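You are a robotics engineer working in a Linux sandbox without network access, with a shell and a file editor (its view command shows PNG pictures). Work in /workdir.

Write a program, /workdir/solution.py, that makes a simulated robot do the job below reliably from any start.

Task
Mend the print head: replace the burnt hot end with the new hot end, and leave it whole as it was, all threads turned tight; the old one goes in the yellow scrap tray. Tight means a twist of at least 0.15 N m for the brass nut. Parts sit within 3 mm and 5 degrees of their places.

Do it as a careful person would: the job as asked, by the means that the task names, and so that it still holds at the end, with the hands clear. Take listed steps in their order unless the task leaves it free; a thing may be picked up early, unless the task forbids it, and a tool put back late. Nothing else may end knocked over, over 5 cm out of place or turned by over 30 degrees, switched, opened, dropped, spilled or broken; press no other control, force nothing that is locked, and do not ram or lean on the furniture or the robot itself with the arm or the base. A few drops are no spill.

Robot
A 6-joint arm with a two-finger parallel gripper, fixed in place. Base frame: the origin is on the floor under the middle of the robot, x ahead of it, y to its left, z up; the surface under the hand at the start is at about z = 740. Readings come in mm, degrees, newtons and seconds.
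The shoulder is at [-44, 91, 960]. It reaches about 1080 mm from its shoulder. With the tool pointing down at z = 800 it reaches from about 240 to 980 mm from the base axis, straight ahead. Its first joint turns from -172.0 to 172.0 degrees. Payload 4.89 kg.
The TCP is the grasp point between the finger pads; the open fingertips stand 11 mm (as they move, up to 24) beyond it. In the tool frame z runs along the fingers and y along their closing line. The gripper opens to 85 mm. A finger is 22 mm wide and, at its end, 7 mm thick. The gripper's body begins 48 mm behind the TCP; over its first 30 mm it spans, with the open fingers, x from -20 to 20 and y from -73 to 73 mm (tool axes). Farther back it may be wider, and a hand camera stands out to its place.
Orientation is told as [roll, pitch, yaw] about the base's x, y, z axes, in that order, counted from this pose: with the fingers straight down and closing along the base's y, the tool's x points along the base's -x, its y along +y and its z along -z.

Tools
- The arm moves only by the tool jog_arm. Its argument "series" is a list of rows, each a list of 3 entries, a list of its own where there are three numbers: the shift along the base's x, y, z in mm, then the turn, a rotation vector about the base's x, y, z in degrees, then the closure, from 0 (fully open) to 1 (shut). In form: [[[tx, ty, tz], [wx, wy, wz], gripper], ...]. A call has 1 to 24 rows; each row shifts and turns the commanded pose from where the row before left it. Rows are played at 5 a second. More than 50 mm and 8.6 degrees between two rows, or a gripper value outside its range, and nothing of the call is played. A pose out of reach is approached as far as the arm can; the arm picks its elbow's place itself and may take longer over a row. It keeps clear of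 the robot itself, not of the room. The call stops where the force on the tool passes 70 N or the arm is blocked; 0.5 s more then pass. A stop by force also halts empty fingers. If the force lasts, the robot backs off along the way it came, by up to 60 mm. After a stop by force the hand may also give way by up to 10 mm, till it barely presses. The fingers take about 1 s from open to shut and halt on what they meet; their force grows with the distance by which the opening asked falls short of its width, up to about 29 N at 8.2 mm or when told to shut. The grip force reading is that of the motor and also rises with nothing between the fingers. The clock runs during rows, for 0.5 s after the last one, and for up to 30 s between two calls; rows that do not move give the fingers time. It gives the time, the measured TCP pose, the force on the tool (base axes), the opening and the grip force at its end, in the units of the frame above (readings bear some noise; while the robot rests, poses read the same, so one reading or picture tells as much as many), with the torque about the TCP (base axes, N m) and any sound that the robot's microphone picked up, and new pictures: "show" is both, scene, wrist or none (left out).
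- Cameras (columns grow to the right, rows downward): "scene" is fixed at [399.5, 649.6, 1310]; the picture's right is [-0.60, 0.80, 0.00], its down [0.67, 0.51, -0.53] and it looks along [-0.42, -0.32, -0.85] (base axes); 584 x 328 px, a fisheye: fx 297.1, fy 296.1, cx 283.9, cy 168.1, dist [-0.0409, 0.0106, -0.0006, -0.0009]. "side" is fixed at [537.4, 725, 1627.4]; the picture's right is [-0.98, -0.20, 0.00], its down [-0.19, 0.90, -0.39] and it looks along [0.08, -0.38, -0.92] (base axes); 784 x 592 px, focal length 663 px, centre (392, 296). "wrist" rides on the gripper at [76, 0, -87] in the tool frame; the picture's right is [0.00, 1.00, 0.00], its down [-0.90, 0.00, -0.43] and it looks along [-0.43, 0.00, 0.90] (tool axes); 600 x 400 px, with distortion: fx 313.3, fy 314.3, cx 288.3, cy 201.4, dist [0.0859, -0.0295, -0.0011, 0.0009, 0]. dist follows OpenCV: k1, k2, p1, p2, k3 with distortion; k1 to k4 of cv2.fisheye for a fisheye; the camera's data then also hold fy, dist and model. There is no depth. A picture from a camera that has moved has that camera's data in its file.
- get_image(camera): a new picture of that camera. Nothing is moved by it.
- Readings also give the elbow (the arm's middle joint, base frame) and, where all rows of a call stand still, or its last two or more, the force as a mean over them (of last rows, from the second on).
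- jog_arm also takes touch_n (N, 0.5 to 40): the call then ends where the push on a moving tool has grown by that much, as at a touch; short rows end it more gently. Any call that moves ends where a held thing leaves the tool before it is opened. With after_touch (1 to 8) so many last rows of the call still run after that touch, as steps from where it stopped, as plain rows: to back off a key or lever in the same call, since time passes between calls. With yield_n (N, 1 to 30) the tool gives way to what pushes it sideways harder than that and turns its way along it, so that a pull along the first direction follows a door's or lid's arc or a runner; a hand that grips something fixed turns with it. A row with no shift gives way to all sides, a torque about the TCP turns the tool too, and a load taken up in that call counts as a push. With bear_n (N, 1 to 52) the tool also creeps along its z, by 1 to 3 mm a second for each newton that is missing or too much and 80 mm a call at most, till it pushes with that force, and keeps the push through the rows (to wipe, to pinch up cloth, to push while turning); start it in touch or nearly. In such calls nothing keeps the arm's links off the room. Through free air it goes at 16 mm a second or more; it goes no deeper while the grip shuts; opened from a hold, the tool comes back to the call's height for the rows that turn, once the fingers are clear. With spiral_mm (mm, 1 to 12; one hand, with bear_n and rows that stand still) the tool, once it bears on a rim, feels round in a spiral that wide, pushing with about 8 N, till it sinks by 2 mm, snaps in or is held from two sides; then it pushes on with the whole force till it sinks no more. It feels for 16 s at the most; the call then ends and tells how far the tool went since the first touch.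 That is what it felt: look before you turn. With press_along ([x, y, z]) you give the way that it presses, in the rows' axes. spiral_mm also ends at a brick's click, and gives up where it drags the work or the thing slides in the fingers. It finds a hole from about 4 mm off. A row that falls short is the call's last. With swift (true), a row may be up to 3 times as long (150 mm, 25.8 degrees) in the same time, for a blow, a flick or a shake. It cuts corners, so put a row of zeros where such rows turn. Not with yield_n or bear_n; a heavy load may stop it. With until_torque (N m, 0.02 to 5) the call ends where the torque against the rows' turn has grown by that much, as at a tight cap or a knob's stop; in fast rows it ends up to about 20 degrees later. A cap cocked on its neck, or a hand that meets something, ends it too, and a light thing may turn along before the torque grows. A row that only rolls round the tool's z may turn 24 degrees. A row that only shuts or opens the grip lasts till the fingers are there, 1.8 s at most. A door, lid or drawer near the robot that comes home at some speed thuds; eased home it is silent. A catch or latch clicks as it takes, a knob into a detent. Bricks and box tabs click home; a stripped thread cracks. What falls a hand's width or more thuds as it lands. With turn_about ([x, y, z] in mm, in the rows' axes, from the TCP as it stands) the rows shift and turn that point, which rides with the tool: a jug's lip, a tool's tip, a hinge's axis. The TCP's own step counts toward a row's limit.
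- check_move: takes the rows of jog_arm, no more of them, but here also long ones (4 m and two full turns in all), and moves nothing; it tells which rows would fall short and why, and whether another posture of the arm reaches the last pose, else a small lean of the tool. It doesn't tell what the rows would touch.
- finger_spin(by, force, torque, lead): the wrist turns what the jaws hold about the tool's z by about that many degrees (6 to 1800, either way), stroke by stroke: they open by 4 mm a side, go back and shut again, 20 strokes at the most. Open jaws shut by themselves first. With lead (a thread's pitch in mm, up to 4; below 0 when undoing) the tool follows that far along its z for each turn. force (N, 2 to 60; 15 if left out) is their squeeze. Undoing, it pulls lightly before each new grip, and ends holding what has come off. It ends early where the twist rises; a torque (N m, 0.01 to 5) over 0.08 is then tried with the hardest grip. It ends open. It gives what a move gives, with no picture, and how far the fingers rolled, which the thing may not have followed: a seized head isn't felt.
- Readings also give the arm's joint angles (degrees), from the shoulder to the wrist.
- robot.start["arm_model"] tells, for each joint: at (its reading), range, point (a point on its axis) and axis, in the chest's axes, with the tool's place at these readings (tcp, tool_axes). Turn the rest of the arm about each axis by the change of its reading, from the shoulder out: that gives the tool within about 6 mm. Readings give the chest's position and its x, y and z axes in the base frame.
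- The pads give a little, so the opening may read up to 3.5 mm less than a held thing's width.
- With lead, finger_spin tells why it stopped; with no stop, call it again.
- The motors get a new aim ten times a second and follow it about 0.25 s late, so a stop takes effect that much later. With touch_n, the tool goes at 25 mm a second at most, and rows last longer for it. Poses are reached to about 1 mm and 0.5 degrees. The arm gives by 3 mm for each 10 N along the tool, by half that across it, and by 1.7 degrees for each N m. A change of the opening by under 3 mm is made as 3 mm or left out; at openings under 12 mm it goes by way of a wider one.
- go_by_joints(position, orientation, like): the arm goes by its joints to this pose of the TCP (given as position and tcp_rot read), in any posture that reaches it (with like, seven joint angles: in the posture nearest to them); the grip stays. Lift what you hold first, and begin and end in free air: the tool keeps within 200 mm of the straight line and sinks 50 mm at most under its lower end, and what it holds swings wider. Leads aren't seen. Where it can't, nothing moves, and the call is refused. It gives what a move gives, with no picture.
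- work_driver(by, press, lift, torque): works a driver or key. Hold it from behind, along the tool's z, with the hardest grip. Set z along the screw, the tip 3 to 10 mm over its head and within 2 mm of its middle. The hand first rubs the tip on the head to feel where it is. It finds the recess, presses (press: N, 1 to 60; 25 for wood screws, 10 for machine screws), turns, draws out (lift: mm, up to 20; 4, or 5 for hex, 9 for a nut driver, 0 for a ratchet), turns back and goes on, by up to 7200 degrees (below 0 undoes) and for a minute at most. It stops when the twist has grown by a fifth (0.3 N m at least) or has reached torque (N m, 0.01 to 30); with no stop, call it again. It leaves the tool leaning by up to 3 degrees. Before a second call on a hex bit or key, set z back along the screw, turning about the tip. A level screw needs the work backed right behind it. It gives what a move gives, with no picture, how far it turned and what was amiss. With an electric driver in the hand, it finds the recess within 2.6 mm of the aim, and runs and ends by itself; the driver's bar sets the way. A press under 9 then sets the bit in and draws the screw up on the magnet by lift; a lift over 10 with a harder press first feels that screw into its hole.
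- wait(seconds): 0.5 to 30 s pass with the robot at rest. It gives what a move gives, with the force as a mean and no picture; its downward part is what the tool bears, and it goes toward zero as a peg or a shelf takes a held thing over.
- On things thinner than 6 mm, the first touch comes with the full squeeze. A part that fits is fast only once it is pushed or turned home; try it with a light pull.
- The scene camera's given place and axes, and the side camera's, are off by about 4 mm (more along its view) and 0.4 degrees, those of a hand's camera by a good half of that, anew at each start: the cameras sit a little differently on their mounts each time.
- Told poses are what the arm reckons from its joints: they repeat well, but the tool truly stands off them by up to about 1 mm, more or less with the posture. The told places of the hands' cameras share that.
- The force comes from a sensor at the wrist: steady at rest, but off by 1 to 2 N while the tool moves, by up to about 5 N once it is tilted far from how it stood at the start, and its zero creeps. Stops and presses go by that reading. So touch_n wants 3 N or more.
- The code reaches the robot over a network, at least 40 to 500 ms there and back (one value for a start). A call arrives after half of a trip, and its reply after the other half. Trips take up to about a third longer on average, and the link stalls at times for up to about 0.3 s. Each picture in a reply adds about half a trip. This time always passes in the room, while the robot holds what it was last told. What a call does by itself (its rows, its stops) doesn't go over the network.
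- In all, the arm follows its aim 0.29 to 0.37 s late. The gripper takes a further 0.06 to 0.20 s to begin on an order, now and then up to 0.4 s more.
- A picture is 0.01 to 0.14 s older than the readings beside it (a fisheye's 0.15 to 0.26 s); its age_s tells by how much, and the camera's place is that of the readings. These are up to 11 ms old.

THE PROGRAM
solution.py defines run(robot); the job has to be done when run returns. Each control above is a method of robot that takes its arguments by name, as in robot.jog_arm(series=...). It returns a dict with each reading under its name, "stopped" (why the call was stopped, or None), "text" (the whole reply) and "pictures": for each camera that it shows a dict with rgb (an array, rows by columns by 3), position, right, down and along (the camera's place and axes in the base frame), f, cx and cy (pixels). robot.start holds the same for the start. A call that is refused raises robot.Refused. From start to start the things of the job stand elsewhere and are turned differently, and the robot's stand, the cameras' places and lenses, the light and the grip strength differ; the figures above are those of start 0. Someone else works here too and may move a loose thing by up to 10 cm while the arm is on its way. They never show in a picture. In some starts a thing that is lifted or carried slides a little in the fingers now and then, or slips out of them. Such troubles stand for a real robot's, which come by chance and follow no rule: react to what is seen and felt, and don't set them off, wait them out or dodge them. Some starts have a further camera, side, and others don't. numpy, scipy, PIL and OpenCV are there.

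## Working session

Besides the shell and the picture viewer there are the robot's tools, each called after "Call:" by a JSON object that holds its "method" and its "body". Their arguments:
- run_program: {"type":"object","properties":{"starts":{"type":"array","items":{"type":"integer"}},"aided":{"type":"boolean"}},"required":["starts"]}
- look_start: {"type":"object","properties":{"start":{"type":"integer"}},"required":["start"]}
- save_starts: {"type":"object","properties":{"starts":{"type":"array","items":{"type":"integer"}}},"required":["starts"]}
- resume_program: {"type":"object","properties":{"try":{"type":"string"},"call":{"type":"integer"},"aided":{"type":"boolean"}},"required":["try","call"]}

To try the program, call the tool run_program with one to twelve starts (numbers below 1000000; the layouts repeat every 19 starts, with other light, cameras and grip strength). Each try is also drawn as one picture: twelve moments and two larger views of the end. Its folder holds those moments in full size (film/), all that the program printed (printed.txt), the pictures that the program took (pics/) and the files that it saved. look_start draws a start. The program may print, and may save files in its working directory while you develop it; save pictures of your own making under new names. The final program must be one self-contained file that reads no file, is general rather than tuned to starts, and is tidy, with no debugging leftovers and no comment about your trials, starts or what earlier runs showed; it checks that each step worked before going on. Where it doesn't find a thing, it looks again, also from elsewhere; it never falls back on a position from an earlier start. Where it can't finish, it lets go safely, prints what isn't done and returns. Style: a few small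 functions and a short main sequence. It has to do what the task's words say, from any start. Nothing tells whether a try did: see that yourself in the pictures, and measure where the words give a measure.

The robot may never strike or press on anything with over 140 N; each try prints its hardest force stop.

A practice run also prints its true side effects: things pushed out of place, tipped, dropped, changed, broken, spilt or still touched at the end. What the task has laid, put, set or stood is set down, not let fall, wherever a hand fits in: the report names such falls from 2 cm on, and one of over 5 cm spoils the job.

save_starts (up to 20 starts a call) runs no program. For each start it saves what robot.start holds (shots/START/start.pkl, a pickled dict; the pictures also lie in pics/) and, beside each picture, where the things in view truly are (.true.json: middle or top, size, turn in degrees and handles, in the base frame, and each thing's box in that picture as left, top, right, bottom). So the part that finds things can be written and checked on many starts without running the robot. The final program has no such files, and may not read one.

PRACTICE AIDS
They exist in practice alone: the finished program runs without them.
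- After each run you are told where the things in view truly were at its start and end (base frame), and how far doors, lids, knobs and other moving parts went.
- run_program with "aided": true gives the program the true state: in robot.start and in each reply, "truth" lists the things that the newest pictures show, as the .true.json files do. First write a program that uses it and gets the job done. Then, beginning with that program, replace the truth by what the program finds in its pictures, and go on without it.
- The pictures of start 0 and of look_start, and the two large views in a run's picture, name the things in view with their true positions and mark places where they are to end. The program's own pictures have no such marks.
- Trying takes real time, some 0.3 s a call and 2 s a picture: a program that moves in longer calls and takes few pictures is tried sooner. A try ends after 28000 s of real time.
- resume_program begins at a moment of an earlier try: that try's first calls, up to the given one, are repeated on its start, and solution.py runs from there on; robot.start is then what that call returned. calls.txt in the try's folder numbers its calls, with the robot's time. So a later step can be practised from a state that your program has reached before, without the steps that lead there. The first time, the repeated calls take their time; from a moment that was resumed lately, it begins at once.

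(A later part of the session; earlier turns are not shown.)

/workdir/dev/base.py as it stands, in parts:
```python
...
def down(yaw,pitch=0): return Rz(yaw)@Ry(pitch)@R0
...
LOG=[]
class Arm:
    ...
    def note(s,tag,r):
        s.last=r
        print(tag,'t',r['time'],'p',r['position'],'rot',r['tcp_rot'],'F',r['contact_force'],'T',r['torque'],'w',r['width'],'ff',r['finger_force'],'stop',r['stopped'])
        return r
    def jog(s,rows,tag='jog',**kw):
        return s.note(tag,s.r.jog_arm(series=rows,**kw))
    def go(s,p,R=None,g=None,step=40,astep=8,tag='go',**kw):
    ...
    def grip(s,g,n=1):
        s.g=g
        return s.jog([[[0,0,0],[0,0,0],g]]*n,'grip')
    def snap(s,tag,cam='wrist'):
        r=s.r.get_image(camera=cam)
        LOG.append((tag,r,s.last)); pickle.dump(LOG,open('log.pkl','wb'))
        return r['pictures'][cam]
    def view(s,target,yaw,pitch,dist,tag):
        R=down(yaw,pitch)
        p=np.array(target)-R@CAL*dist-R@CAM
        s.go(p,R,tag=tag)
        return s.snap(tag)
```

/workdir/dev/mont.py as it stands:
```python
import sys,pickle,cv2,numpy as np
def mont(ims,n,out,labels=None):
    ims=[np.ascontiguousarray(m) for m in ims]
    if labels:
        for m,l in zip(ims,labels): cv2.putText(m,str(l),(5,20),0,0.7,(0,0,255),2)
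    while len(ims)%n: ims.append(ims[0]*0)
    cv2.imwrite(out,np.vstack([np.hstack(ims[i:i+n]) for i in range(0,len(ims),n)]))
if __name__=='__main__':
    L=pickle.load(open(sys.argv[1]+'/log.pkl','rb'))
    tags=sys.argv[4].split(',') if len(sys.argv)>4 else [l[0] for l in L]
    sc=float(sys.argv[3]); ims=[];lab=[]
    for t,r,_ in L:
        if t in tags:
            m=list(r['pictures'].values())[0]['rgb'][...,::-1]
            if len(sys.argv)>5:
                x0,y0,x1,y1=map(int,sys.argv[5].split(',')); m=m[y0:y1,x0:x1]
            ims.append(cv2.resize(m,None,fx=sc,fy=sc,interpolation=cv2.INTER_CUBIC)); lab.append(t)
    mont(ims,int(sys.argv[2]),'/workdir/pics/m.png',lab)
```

View /workdir/pics/m.png

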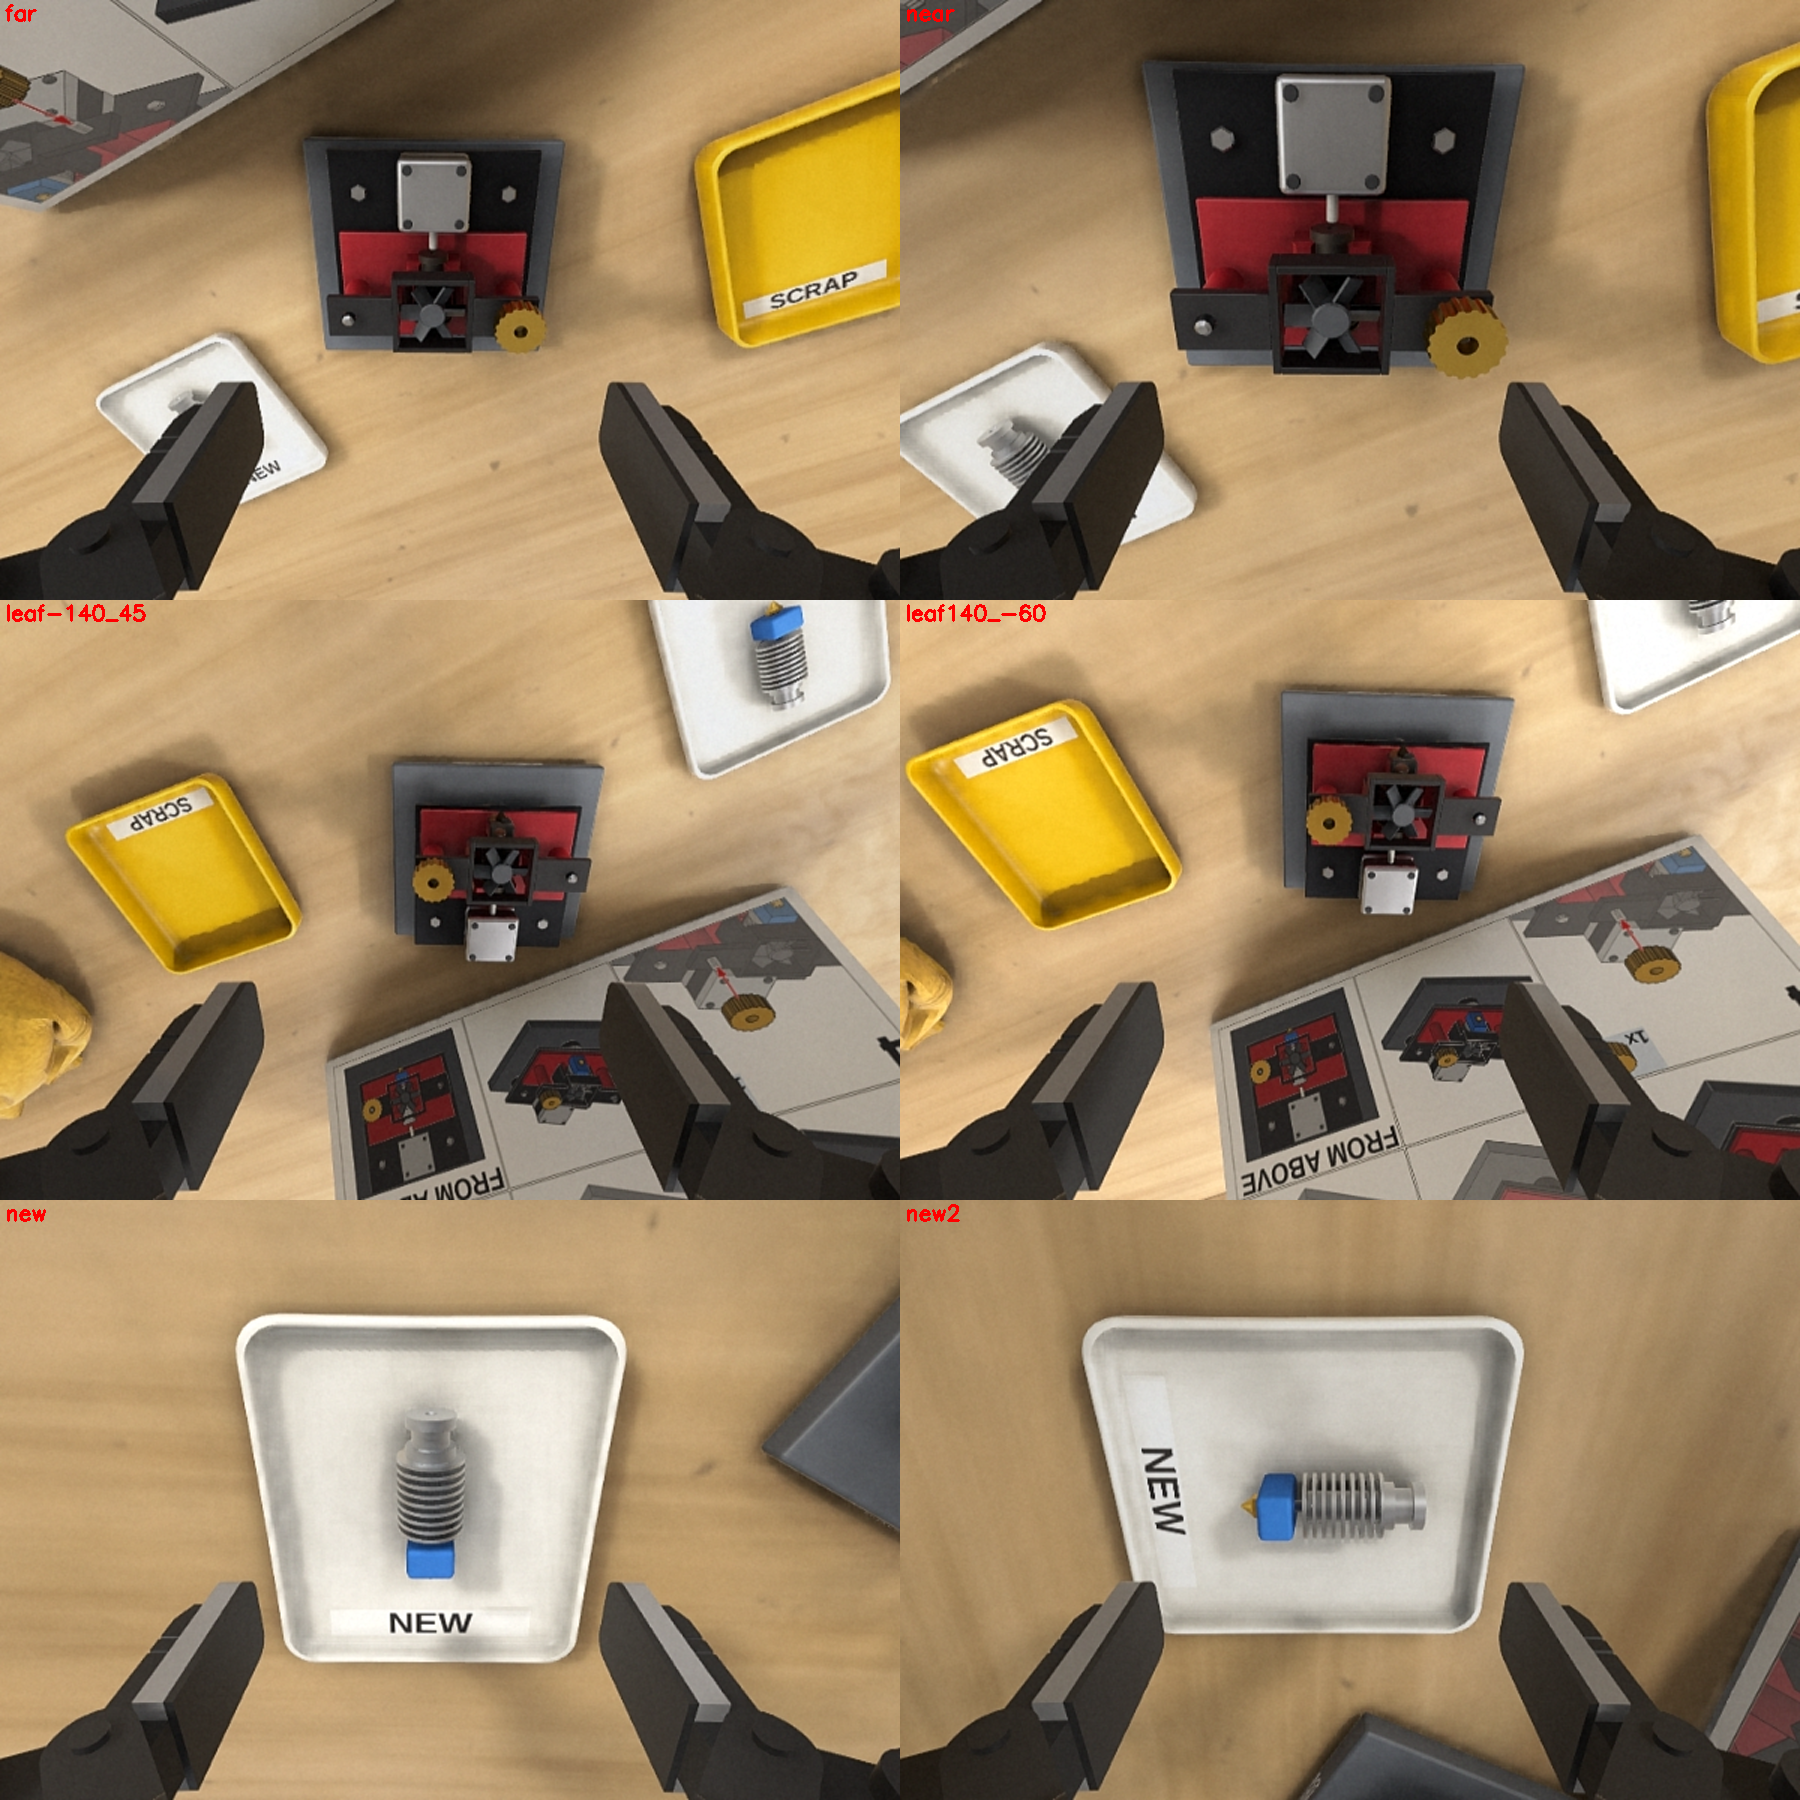

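```bash
cd /workdir; python3 -c "
import cv2
m=cv2.imread('shots/17/pics/000_side.png')[30:280,190:560]
cv2.imwrite('pics/m.png',cv2.resize(m,None,fx=4.5,fy=4.5,interpolation=cv2.INTER_LANCZOS4))"
```

```text
(no output)
```

View /workdir/pics/m.png

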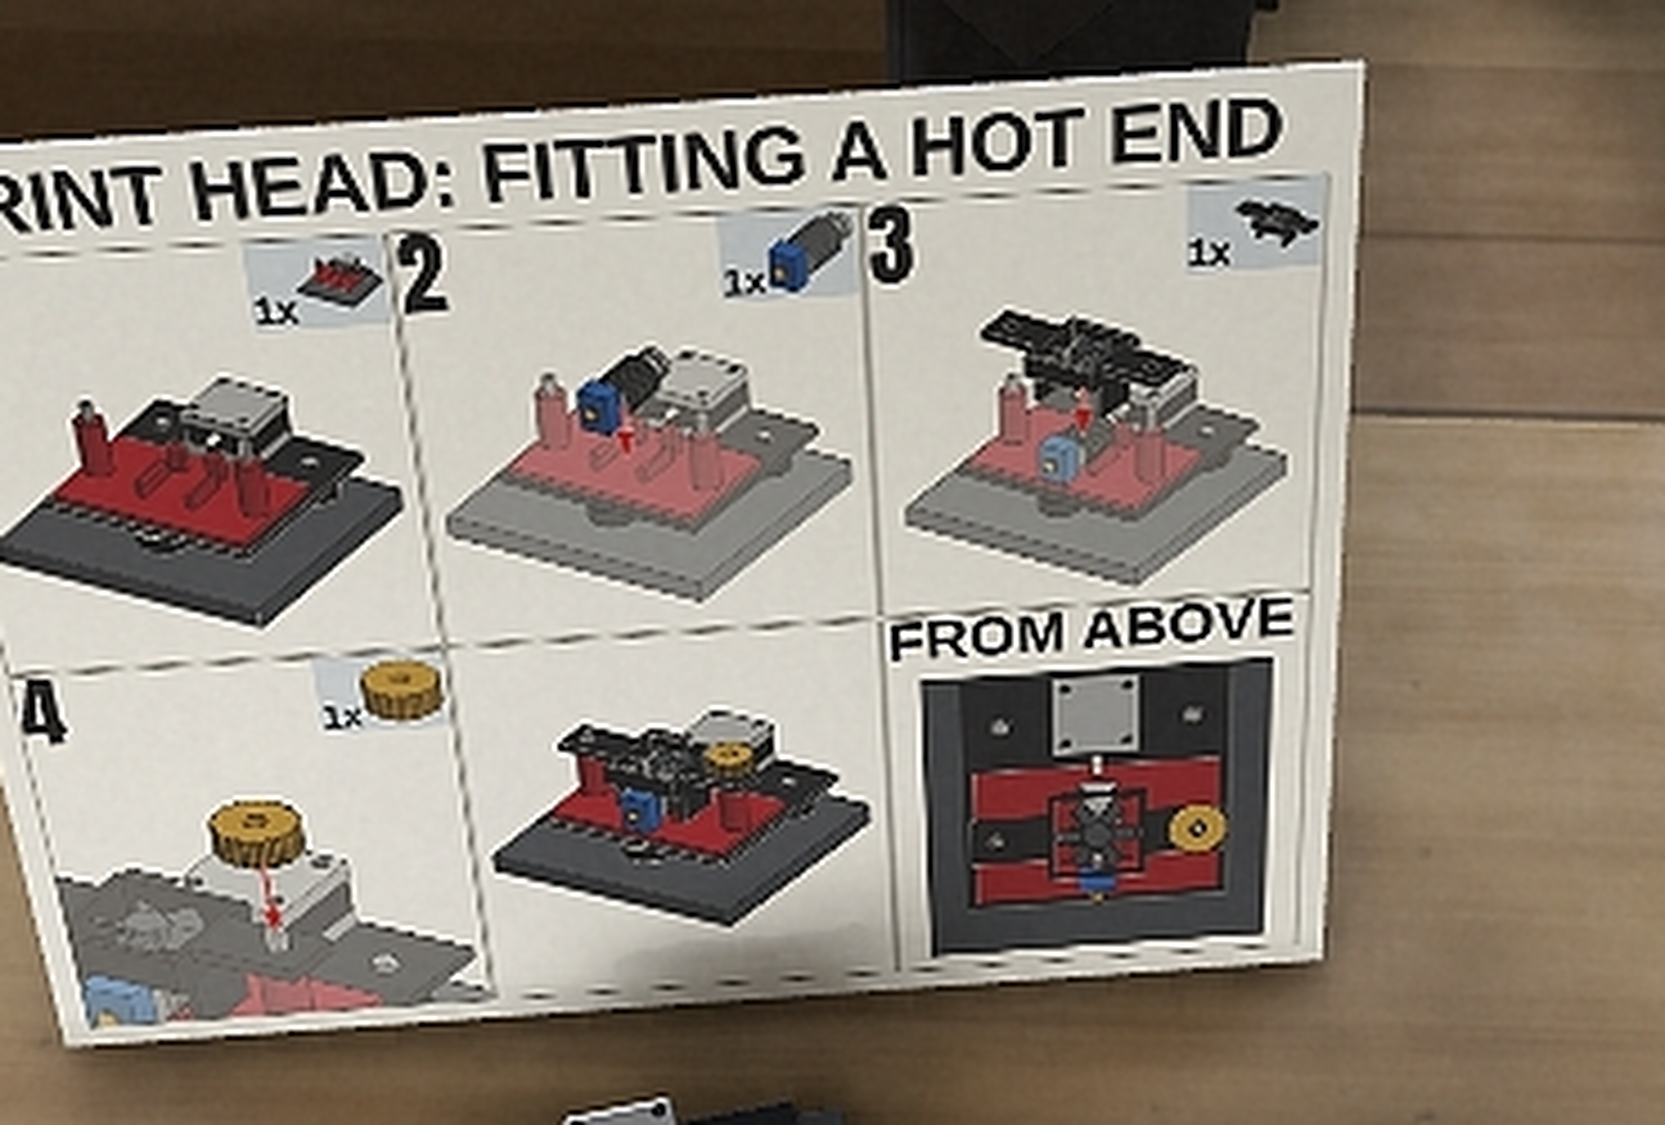

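```bash
cd /workdir; cat dev/base.py > solution.py; cat >> solution.py <<'EOF'
def run(robot):
    a=Arm(robot)
    a.go(a.p+[0,0,80])
    a.go([700,420,1000],down(19))
    a.go([700,420,790],down(19))
    for g in (0,0.3,0.5,0.6,0.7,0.75,0.85,1):
        a.grip(g)
        a.snap(f'g{g}')
        a.go([700,420,770])
        a.jog([[[0,0,-2],[0,0,0],g]]*14,'touch',touch_n=4)
        print('   ',a.last['text'].replace('\n',' | ')[:300])
        a.note('wait',robot.wait(seconds=0.5))
        a.go([700,420,790],down(19))
    a.grip(0.5)
    a.go([700,420,900],down(19))
    a.go([561,375,900],down(19))
    a.go([561,375,860],down(19))
    a.snap('above')
    a.go([561,375,838],down(19))
    a.snap('at')
    a.grip(0.8)
    a.snap('held')
    for i in range(4):
        r=robot.finger_spin(by=-720,force=20,lead=-1)
        a.note('spin',r); print(r['text']); print([ (k,v) for k,v in r.items() if k not in('text','truth','pictures')])
        p=a.snap(f'spin{i}')
        print([t for t in LOG[-1][1]['truth'] if 'nut' in t['name']] if isinstance(LOG[-1][1]['truth'],list) else LOG[-1][1]['truth'])
        if r['width']<27: break
EOF
```

```text
(no output)
```

Call:
{"method": "run_program", "body": {"starts": [0], "aided": true}}

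```text
start 0: the program ran to its end; ended at 281 s after 68 calls; force stops 0; side effects: head nut is still touched; picture: runs/003_start0/film.png
truly, at the start (base frame, mm): spare print head middle [563.0, 331.0, 780.0], turned 109.0 degrees; new hot end middle [740.0, 220.0, 755.0], turned 137.0 degrees; fan shroud middle [575.0, 334.0, 795.0], turned 109.0 degrees; brass nut middle [561.0, 375.0, 819.0], turned 109.0 degrees; burnt hot end middle [578.0, 336.0, 787.0], turned 109.0 degrees; yellow scrap tray top [472.0, 534.0, 744.0], turned 130.0 degrees; yellow scrap tray middle [472.0, 534.0, 752.0], turned 130.0 degrees; yellow t-shirt middle [266.0, 693.0, 771.0], its own corners (two of the hem, then the upper outer ends) [[223.0, 689.0, 742.0], [272.0, 723.0, 741.0], [305.0, 777.0, 741.0], [259.0, 634.0, 741.0]], the middle of its top edge [317.0, 722.0, 762.0], 20% lying open; leaflet middle [398.0, 182.0, 873.0], turned 136.0 degrees
truly, at the end (base frame, mm): spare print head middle [563.0, 331.0, 780.0], turned 109.0 degrees; new hot end middle [740.0, 220.0, 755.0], turned 137.0 degrees; fan shroud middle [575.0, 334.0, 795.0], turned 109.0 degrees; brass nut middle [561.0, 375.0, 830.0], turned -95.0 degrees; burnt hot end middle [578.0, 336.0, 787.0], turned 109.0 degrees; yellow scrap tray top [472.0, 534.0, 744.0], turned 130.0 degrees; yellow scrap tray middle [472.0, 534.0, 752.0], turned 130.0 degrees; leaflet middle [398.0, 182.0, 873.0], turned 136.0 degrees; spares tray middle [746.0, 226.0, 746.0], turned 137.0 degrees; yellow t-shirt middle [266.0, 693.0, 771.0], its own corners (two of the hem, then the upper outer ends) [[223.0, 689.0, 742.0], [272.0, 723.0, 741.0], [305.0, 777.0, 741.0], [259.0, 634.0, 741.0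]], the middle of its top edge [317.0, 722.0, 762.0], 20% lying open
06.0, 'tilt': 0, 'foot_top_z': [816.0, 830.0]}]
spin t 272.0 p [561.1, 374.9, 843.3] rot [1.4, -0.5, 19.0] F [-0.3, 0.5, -0.1] T [-0.1, -0.03, 0.01] w 37.8 ff 0.2 stop None
time: 272.0
position: [561.1, 374.9, 843.3]
tcp_rot: [1.4, -0.5, 19.0]
contact_force: [-0.3, 0.5, -0.1]
mean force: [-0.47, 0.37, -0.12]
torque: [-0.1, -0.03, 0.01]
width: 37.8
finger_force: 0.2
joint angles: [23.9, 28.7, 0.0, 100.6, 129.9, 88.6, 4.9]
elbow: [243.8, 88.9, 1333.0]
chest position: [0.0, -0.1, 960.2]
chest axes: [[1.0, 0.0, 0.0], [0.0, 1.0, 0.0], [0.0, 0.0, 1.0]]
fingers rolled: -720.0
strokes: 6
[('stopped', None), ('time', 272.0), ('position', [561.1, 374.9, 843.3]), ('tcp_rot', [1.4, -0.5, 19.0]), ('contact_force', [-0.3, 0.5, -0.1]), ('mean force', [-0.47, 0.37, -0.12]), ('torque', [-0.1, -0.03, 0.01]), ('width', 37.8), ('finger_force', 0.2), ('joint angles', [23.9, 28.7, 0.0, 100.6, 129.9, 88.6, 4.9]), ('elbow', [243.8, 88.9, 1333.0]), ('chest position', [0.0, -0.1, 960.2]), ('chest axes', [[1.0, 0.0, 0.0], [0.0, 1.0, 0.0], [0.0, 0.0, 1.0]]), ('fingers rolled', -720.0), ('strokes', 6)]
[{'name': 'brass nut', 'centre': [561.0, 375.0, 825.0], 'size': [25.0, 25.0, 14.0], 'yaw': 105.0, 'tilt': 0, 'foot_top_z': [818.0, 832.0]}]
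spin t 281.2 p [560.5, 374.9, 848.8] rot [-1.4, -0.2, 178.9] F [-0.3, 0.1, -0.7] T [-0.03, -0.04, -0.01] w 25.0 ff 28.6 stop it has come off its thread and is still held
time: 281.2
position: [560.5, 374.9, 848.8]
tcp_rot: [-1.4, -0.2, 178.9]
contact_force: [-0.3, 0.1, -0.7]
torque: [-0.03, -0.04, -0.01]
width: 25.0
finger_force: 28.6
joint angles: [23.9, 28.3, 0.0, 100.3, 129.0, 88.6, -155.0]
elbow: [241.1, 88.0, 1333.9]
chest position: [0.0, -0.1, 960.2]
chest axes: [[1.0, 0.0, 0.0], [0.0, 1.0, 0.0], [0.0, 0.0, 1.0]]
fingers rolled: -160.0
strokes: 2
stopped: it has come off its thread and is still held
[('stopped', 'it has come off its thread and is still held'), ('time', 281.2), ('position', [560.5, 374.9, 848.8]), ('tcp_rot', [-1.4, -0.2, 178.9]), ('contact_force', [-0.3, 0.1, -0.7]), ('torque', [-0.03, -0.04, -0.01]), ('width', 25.0), ('finger_force', 28.6), ('joint angles', [23.9, 28.3, 0.0, 100.3, 129.0, 88.6, -155.0]), ('elbow', [241.1, 88.0, 1333.9]), ('chest position', [0.0, -0.1, 960.2]), ('chest axes', [[1.0, 0.0, 0.0], [0.0, 1.0, 0.0], [0.0, 0.0, 1.0]]), ('fingers rolled', -160.0), ('strokes', 2)]
[{'name': 'brass nut', 'centre': [561.0, 375.0, 830.0], 'size': [25.0, 25.0, 14.0], 'yaw': -95.0, 'tilt': 3, 'foot_top_z': [823.0, 838.0]}]
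```

```bash
cd /workdir; grep -E "^(wait|touch|grip|spin|\[\{|fingers|strokes|   )" runs/003_start0/printed.txt | cut -c1-220; python3 dev/mont.py runs/003_start0 3 1 g0,g0.5,g0.7,g1,above,at,held,spin0,spin3
```

```text
grip t 7.0 p [700.3, 420.6, 789.5] rot [-0.1, 0.0, 19.0] F [0.2, 0.3, 0.8] T [-0.06, 0.02, 0.02] w 85.1 ff 0.0 stop None
touch t 11.1 p [699.5, 420.0, 750.6] rot [0.0, 0.0, 19.1] F [0.0, -0.4, 0.9] T [0.07, -0.02, 0.03] w 85.1 ff 0.3 stop stopped in row 12: the force on the tool changed by as much as was asked; the commanded pose now lies 
    time: 11.1 | position: [699.5, 420.0, 750.6] | tcp_rot: [0.0, 0.0, 19.1] | contact_force: [0.0, -0.4, 0.9] | torque: [0.07, -0.02, 0.03] | width: 85.1 | finger_force: 0.3 | joint angles: [23.2, 52.0, 0.0, 73.7, 125.7
wait t 12.1 p [699.5, 420.0, 750.6] rot [0.0, 0.0, 19.0] F [0.1, -0.3, 0.0] T [0.04, 0.03, 0.02] w 85.1 ff 0.3 stop None
grip t 14.4 p [699.7, 420.4, 790.0] rot [0.0, -0.1, 19.0] F [0.1, 0.1, -0.2] T [0.0, 0.03, 0.02] w 59.2 ff 0.0 stop None
touch t 17.7 p [700.6, 419.4, 759.1] rot [0.0, 0.0, 19.1] F [0.2, -0.3, 1.3] T [0.04, 0.01, 0.04] w 59.2 ff 0.1 stop stopped in row 9: the force on the tool changed by as much as was asked; the commanded pose now lies on
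    time: 17.7 | position: [700.6, 419.4, 759.1] | tcp_rot: [0.0, 0.0, 19.1] | contact_force: [0.2, -0.3, 1.3] | torque: [0.04, 0.01, 0.04] | width: 59.2 | finger_force: 0.1 | joint angles: [23.2, 51.4, 0.0, 73.4, 124.9,
wait t 18.8 p [700.6, 419.5, 759.1] rot [0.0, -0.1, 19.0] F [-0.1, -0.5, 0.6] T [0.05, -0.01, 0.03] w 59.2 ff 0.0 stop None
grip t 21.1 p [699.8, 419.8, 789.8] rot [0.0, -0.1, 19.0] F [-0.2, 0.4, -0.6] T [-0.05, -0.03, 0.04] w 42.2 ff 0.0 stop None
touch t 23.9 p [699.9, 420.0, 762.0] rot [0.0, 0.0, 19.0] F [0.5, -0.5, 0.8] T [0.08, 0.06, 0.05] w 42.2 ff 0.0 stop stopped in row 6: the force on the tool changed by as much as was asked; the commanded pose now lies on
    time: 23.9 | position: [699.9, 420.0, 762.0] | tcp_rot: [0.0, 0.0, 19.0] | contact_force: [0.5, -0.5, 0.8] | torque: [0.08, 0.06, 0.05] | width: 42.2 | finger_force: 0.0 | joint angles: [23.2, 51.1, 0.0, 73.5, 124.7,
wait t 25.0 p [699.9, 420.0, 762.0] rot [0.0, -0.1, 19.0] F [0.3, 0.0, 0.3] T [0.01, 0.05, 0.05] w 42.2 ff 0.0 stop None
grip t 27.1 p [699.9, 420.2, 789.6] rot [0.0, -0.1, 19.0] F [0.3, -0.1, -0.6] T [0.0, 0.04, 0.01] w 34.6 ff 0.0 stop None
touch t 29.9 p [700.1, 420.0, 763.0] rot [0.0, -0.1, 19.0] F [-0.2, -0.1, 1.4] T [0.02, -0.04, 0.04] w 34.6 ff 0.0 stop stopped in row 6: the force on the tool changed by as much as was asked; the commanded pose now lies
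    time: 29.9 | position: [700.1, 420.0, 763.0] | tcp_rot: [0.0, -0.1, 19.0] | contact_force: [-0.2, -0.1, 1.4] | torque: [0.02, -0.04, 0.04] | width: 34.6 | finger_force: 0.0 | joint angles: [23.2, 51.1, 0.0, 73.4, 124
wait t 30.9 p [700.1, 420.0, 763.1] rot [0.0, -0.1, 19.0] F [0.1, 0.2, 0.7] T [-0.04, 0.01, 0.04] w 34.6 ff 0.1 stop None
grip t 33.0 p [700.8, 420.4, 790.0] rot [-0.2, 0.2, 19.0] F [-0.1, -0.4, 0.2] T [0.03, 0.0, 0.02] w 25.3 ff 0.0 stop None
touch t 35.7 p [699.2, 419.4, 763.7] rot [-0.2, 0.2, 19.0] F [-0.2, -0.4, 0.5] T [0.05, -0.01, 0.03] w 25.3 ff 0.1 stop stopped in row 6: the force on the tool changed by as much as was asked; the commanded pose now lies
    time: 35.7 | position: [699.2, 419.4, 763.7] | tcp_rot: [-0.2, 0.2, 19.0] | contact_force: [-0.2, -0.4, 0.5] | torque: [0.05, -0.01, 0.03] | width: 25.3 | finger_force: 0.1 | joint angles: [23.2, 51.0, 0.0, 73.5, 124
wait t 36.8 p [699.2, 419.4, 763.7] rot [-0.2, 0.2, 19.0] F [-0.3, -0.3, 0.5] T [0.04, -0.04, 0.04] w 25.3 ff 0.1 stop None
grip t 38.8 p [699.8, 420.5, 789.6] rot [0.3, 0.2, 19.0] F [0.2, -0.8, -0.8] T [0.1, 0.02, 0.03] w 21.1 ff 0.2 stop None
touch t 41.7 p [700.4, 420.2, 764.0] rot [0.2, 0.2, 19.0] F [-0.3, 0.1, 0.1] T [-0.03, -0.09, 0.02] w 21.1 ff 0.2 stop stopped in row 6: the force on the tool changed by as much as was asked; the commanded pose now lies 
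    time: 41.7 | position: [700.4, 420.2, 764.0] | tcp_rot: [0.2, 0.2, 19.0] | contact_force: [-0.3, 0.1, 0.1] | torque: [-0.03, -0.09, 0.02] | width: 21.1 | finger_force: 0.2 | joint angles: [23.1, 51.1, 0.0, 73.2, 124.
wait t 42.7 p [700.4, 420.1, 764.0] rot [0.3, 0.2, 19.0] F [-0.1, -0.1, 0.7] T [-0.01, -0.03, 0.03] w 21.1 ff 0.0 stop None
grip t 45.0 p [699.6, 419.8, 789.8] rot [-0.2, 0.0, 19.0] F [-0.1, 0.2, -0.6] T [-0.03, 0.0, 0.04] w 12.5 ff 0.0 stop None
touch t 47.7 p [700.4, 420.1, 764.1] rot [-0.2, 0.0, 19.0] F [0.4, 0.3, 0.6] T [-0.04, 0.04, 0.04] w 12.5 ff 0.0 stop stopped in row 5: the force on the tool changed by as much as was asked; the commanded pose now lies o
    time: 47.7 | position: [700.4, 420.1, 764.1] | tcp_rot: [-0.2, 0.0, 19.0] | contact_force: [0.4, 0.3, 0.6] | torque: [-0.04, 0.04, 0.04] | width: 12.5 | finger_force: 0.0 | joint angles: [23.3, 51.0, 0.0, 73.3, 124.3
wait t 48.8 p [700.3, 420.1, 764.1] rot [-0.2, 0.0, 19.0] F [0.0, 0.0, 0.0] T [-0.01, 0.01, 0.03] w 12.5 ff 0.0 stop None
grip t 51.0 p [700.0, 420.3, 790.0] rot [-0.2, 0.0, 19.0] F [-0.4, -0.1, -0.5] T [0.0, -0.04, 0.01] w 0.0 ff 20.3 stop None
touch t 53.8 p [699.9, 420.1, 763.7] rot [-0.2, 0.0, 19.0] F [0.0, 0.1, 0.5] T [-0.02, -0.02, 0.04] w 0.0 ff 21.1 stop stopped in row 6: the force on the tool changed by as much as was asked; the commanded pose now lies 
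    time: 53.8 | position: [699.9, 420.1, 763.7] | tcp_rot: [-0.2, 0.0, 19.0] | contact_force: [0.0, 0.1, 0.5] | torque: [-0.02, -0.02, 0.04] | width: 0.0 | finger_force: 21.1 | joint angles: [23.3, 51.1, 0.0, 73.3, 124.
wait t 54.8 p [699.8, 420.1, 763.7] rot [-0.2, 0.0, 19.0] F [0.0, 0.2, 0.4] T [-0.03, 0.0, 0.05] w 0.0 ff 20.6 stop None
grip t 57.5 p [700.0, 420.0, 790.0] rot [0.3, 0.0, 19.0] F [0.0, -0.3, 0.2] T [0.02, 0.01, 0.01] w 42.9 ff 0.0 stop None
grip t 64.7 p [560.9, 375.1, 838.2] rot [0.2, -0.1, 19.0] F [-0.2, 0.5, 0.7] T [-0.09, -0.08, 0.08] w 25.0 ff 22.8 stop None
spin t 132.3 p [561.2, 375.1, 839.8] rot [0.8, -0.2, 19.1] F [0.2, 0.2, -0.3] T [-0.03, 0.02, 0.01] w 38.1 ff 0.1 stop None
fingers rolled: -720.0
strokes: 6
[{'name': 'brass nut', 'centre': [561.0, 375.0, 821.0], 'size': [25.0, 25.0, 14.0], 'yaw': 108.0, 'tilt': 0, 'foot_top_z': [814.0, 828.0]}]
spin t 201.7 p [561.1, 375.0, 841.0] rot [0.9, -0.1, 18.5] F [-0.3, 0.1, 0.5] T [-0.03, -0.05, 0.02] w 37.8 ff 0.1 stop None
fingers rolled: -720.0
strokes: 6
[{'name': 'brass nut', 'centre': [561.0, 375.0, 823.0], 'size': [25.0, 25.0, 14.0], 'yaw': 106.0, 'tilt': 0, 'foot_top_z': [816.0, 830.0]}]
spin t 272.0 p [561.1, 374.9, 843.3] rot [1.4, -0.5, 19.0] F [-0.3, 0.5, -0.1] T [-0.1, -0.03, 0.01] w 37.8 ff 0.2 stop None
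fingers rolled: -720.0
strokes: 6
[{'name': 'brass nut', 'centre': [561.0, 375.0, 825.0], 'size': [25.0, 25.0, 14.0], 'yaw': 105.0, 'tilt': 0, 'foot_top_z': [818.0, 832.0]}]
spin t 281.2 p [560.5, 374.9, 848.8] rot [-1.4, -0.2, 178.9] F [-0.3, 0.1, -0.7] T [-0.03, -0.04, -0.01] w 25.0 ff 28.6 stop it has come off its thread and is still held
fingers rolled: -160.0
strokes: 2
[{'name': 'brass nut', 'centre': [561.0, 375.0, 830.0], 'size': [25.0, 25.0, 14.0], 'yaw': -95.0, 'tilt': 3, 'foot_top_z': [823.0, 838.0]}]
```

View /workdir/pics/m.png

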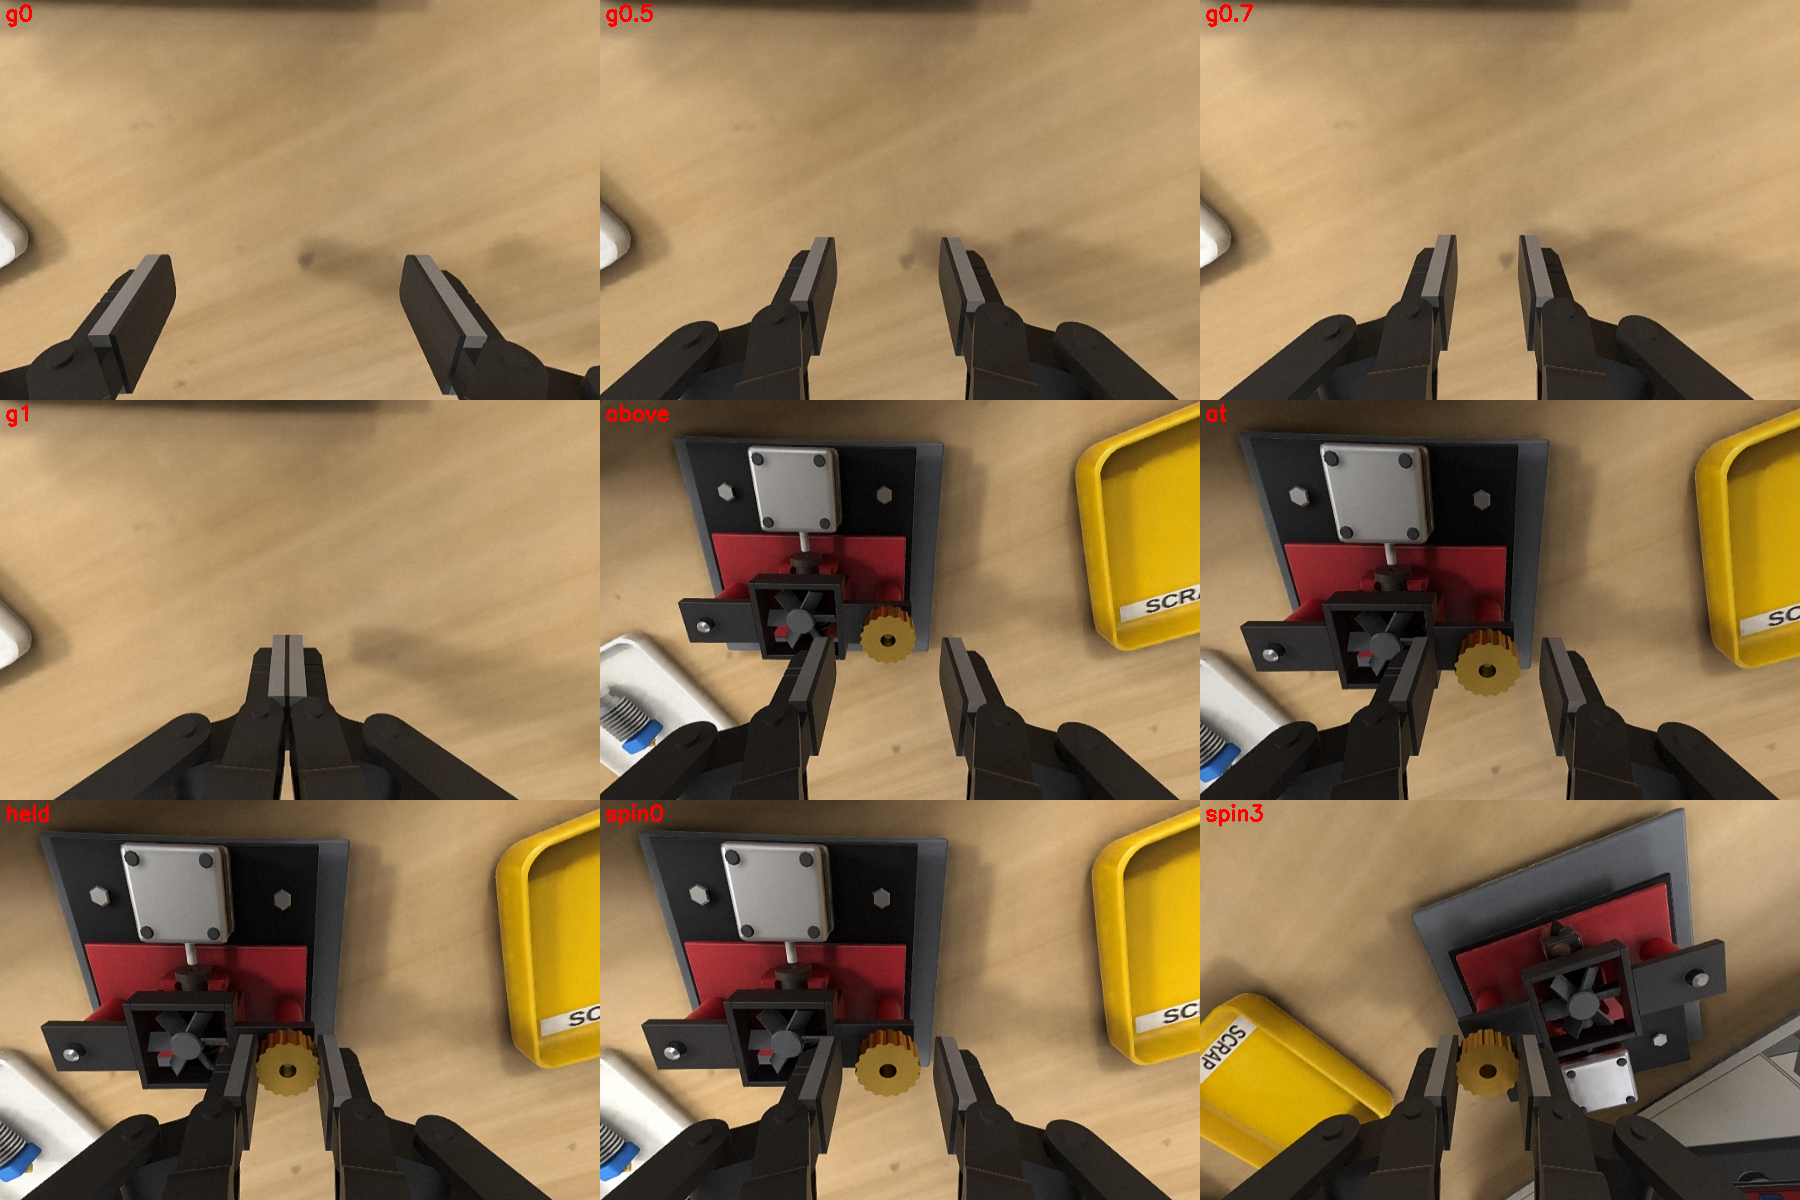

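```bash
cd /workdir; tail -5 runs/003_start0/calls.txt; cat dev/base.py > solution.py; cat >> solution.py <<'EOF'
def tr(*names):
    for t in LOG[-1][1]['truth']:
        if any(n in t['name'] for n in names): print('     TRUE',{k:v for k,v in t.items() if k in('name','centre','yaw','tilt','foot_top_z')})
def W(w): return 1-w/85
def run(robot):
    a=Arm(robot); a.g=1
    a.go(a.p+[0,0,40]); a.snap('nutup'); tr('nut')
    a.go([640,480,890],down(19)); a.snap('nutheld'); tr('nut')
    a.go([640,480,775],down(19))
    a.jog([[[0,0,-2],[0,0,0],1]]*14,'touch',touch_n=4)
    a.grip(W(42)); a.go(a.p+[0,0,60]); a.snap('nutdown'); tr('nut')
    a.go([640,480,900],g=0)
    H=np.array([575,334,795.])
    a.view(H,19,0,180,'nonut19')
    a.view(H,109,0,180,'nonut109')
    a.go([575,334,870],down(109),g=W(54))
    a.go([575,334,826],down(109))
    a.snap('shr_at')
    a.grip(1); a.snap('shr_held')
    a.go(a.p+[0,0,10],step=2); a.snap('shr_10'); tr('shroud')
    a.go(a.p+[0,0,50],step=10); a.snap('shr_60'); tr('shroud')
    a.go([705,390,890]); a.snap('shr_free'); tr('shroud')
    a.go([705,390,797])
    a.jog([[[0,0,-2],[0,0,0],1]]*14,'touch',touch_n=4)
    a.grip(W(60)); a.go(a.p+[0,0,60]); a.snap('shr_down'); tr('shroud')
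    a.go([705,390,900],g=0)
    S=np.array([705,390,765.])
    for y,p in ((109,0),(109,-30),(150,-30),(190,-30),(19,0),(19,20),(-71,0)):
        a.view(S,y,p,170,f'S{y}_{p}')
    a.go([705,390,900])
    for y,p in ((-71,0),(-71,-20),(19,0),(19,20),(109,0),(109,-20),(150,-20),(190,-20),(190,0)):
        a.view(H-[0,0,5],y,p,170,f'B{y}_{p}')
EOF
```

```text
64 201.8 s get_image
65 272.0 s finger_spin
66 272.1 s get_image
67 281.2 s finger_spin
68 281.3 s get_image
```

Call:
{"method": "resume_program", "body": {"try": "003_start0", "call": 68, "aided": true}}

```text
start 0: the program ran to its end; ended at 354 s after 64 calls; force stops 0; side effects: none; picture: runs/004_start0/film.png
truly, at the start (base frame, mm): spare print head middle [563.0, 331.0, 780.0], turned 109.0 degrees; new hot end middle [740.0, 220.0, 755.0], turned 137.0 degrees; fan shroud middle [575.0, 334.0, 795.0], turned 109.0 degrees; brass nut middle [561.0, 375.0, 819.0], turned 109.0 degrees; burnt hot end middle [578.0, 336.0, 787.0], turned 109.0 degrees; yellow scrap tray top [472.0, 534.0, 744.0], turned 130.0 degrees; yellow scrap tray middle [472.0, 534.0, 752.0], turned 130.0 degrees; yellow t-shirt middle [266.0, 693.0, 771.0], its own corners (two of the hem, then the upper outer ends) [[223.0, 689.0, 742.0], [272.0, 723.0, 741.0], [305.0, 777.0, 741.0], [259.0, 634.0, 741.0]], the middle of its top edge [317.0, 722.0, 762.0], 20% lying open; leaflet middle [398.0, 182.0, 873.0], turned 136.0 degrees
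truly, at the end (base frame, mm): spare print head middle [563.0, 331.0, 780.0], turned 109.0 degrees; new hot end middle [740.0, 220.0, 755.0], turned 137.0 degrees; fan shroud middle [705.0, 391.0, 756.0], turned 109.0 degrees; brass nut middle [640.0, 479.0, 747.0], turned 104.0 degrees; burnt hot end middle [578.0, 336.0, 787.0], turned 109.0 degrees; yellow scrap tray top [472.0, 534.0, 744.0], turned 130.0 degrees; leaflet middle [400.0, 183.0, 873.0], turned 136.0 degrees; spares tray middle [746.0, 226.0, 746.0], turned 137.0 degrees; yellow scrap tray middle [472.0, 534.0, 752.0], turned 130.0 degrees
 0.0, 109.1] F [-0.1, 0.1, -0.4] T [-0.03, 0.0, 0.02] w 60.2 ff 0.0 stop None
     TRUE {'name': 'fan shroud', 'centre': [705.0, 391.0, 756.0], 'yaw': 109.0, 'tilt': 0, 'foot_top_z': [740.0, 773.0]}
go t 317.8 p [705.2, 389.9, 900.9] rot [0.0, 0.0, 109.1] F [-0.2, 0.1, -1.1] T [-0.04, -0.03, 0.02] w 84.8 ff 0.0 stop None
S109_0 t 318.9 p [704.1, 392.5, 830.8] rot [0.1, 0.0, 109.1] F [-0.3, 0.0, 0.2] T [-0.02, -0.05, 0.01] w 84.8 ff 0.0 stop None
S109_-30 t 320.6 p [715.2, 361.0, 823.6] rot [0.1, -30.0, 109.0] F [0.7, -0.9, 1.2] T [0.04, 0.09, 0.02] w 84.8 ff 0.2 stop None
S150_-30 t 322.6 p [730.9, 375.2, 823.7] rot [0.0, -30.0, 149.6] F [0.1, -1.4, 1.9] T [0.06, -0.12, -0.05] w 84.8 ff 0.1 stop None
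S190_-30 t 324.7 p [737.0, 392.9, 827.1] rot [-0.2, -29.8, -169.8] F [-0.1, -0.6, 1.5] T [0.05, -0.13, -0.01] w 84.8 ff 0.2 stop None
S19_0 t 329.9 p [707.7, 393.1, 828.1] rot [0.1, -0.2, 18.7] F [0.2, -0.1, -0.1] T [-0.01, 0.04, 0.0] w 84.8 ff 0.0 stop None
S19_20 t 331.6 p [728.4, 398.0, 826.6] rot [0.1, 19.9, 19.2] F [-0.9, -0.2, 0.9] T [-0.02, -0.2, 0.03] w 84.8 ff 0.1 stop None
S-71_0 t 334.9 p [705.4, 387.2, 831.7] rot [-0.1, 0.2, -70.9] F [0.2, 0.0, 0.0] T [-0.02, 0.03, 0.02] w 84.8 ff 0.0 stop None
go t 336.2 p [705.1, 390.4, 900.0] rot [0.0, 0.2, -70.9] F [-0.2, -0.5, -0.8] T [0.04, -0.02, 0.0] w 84.8 ff 0.1 stop None
B-71_0 t 337.7 p [576.2, 330.9, 856.3] rot [0.1, 0.3, -70.9] F [0.0, -0.5, -0.2] T [0.04, 0.03, 0.01] w 84.8 ff 0.2 stop None
B-71_-20 t 339.1 p [568.4, 353.7, 853.7] rot [0.0, -20.2, -71.1] F [-0.5, 0.3, -0.1] T [-0.08, -0.09, 0.05] w 84.8 ff 0.0 stop None
B19_0 t 342.4 p [577.9, 335.1, 855.6] rot [0.1, 0.0, 19.0] F [0.1, 0.2, -0.1] T [-0.04, 0.01, 0.0] w 84.8 ff 0.1 stop None
B19_20 t 343.8 p [598.8, 341.8, 851.8] rot [-0.1, 19.8, 19.1] F [-0.1, -0.1, 0.8] T [-0.02, -0.06, 0.02] w 84.8 ff 0.1 stop None
B109_0 t 347.1 p [573.9, 336.9, 856.1] rot [0.0, 0.1, 108.6] F [0.0, -0.1, -0.4] T [0.0, 0.02, 0.02] w 84.8 ff 0.1 stop None
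B109_-20 t 348.5 p [581.5, 315.1, 853.7] rot [0.0, -19.9, 109.1] F [0.2, -0.1, 0.5] T [0.0, 0.03, -0.02] w 84.8 ff 0.1 stop None
B150_-20 t 350.6 p [591.9, 323.7, 852.8] rot [-0.2, -19.9, 150.1] F [-0.3, -1.0, 1.6] T [0.08, -0.1, -0.04] w 84.8 ff 0.0 stop None
B190_-20 t 352.4 p [595.6, 337.6, 853.5] rot [0.0, -20.3, -169.9] F [-0.2, -0.6, 1.1] T [0.05, -0.1, -0.01] w 84.8 ff 0.0 stop None
B190_0 t 353.9 p [571.8, 333.5, 856.6] rot [0.2, 0.3, -170.0] F [-0.1, 0.0, -0.1] T [-0.01, 0.0, 0.01] w 84.8 ff 0.0 stop None
```

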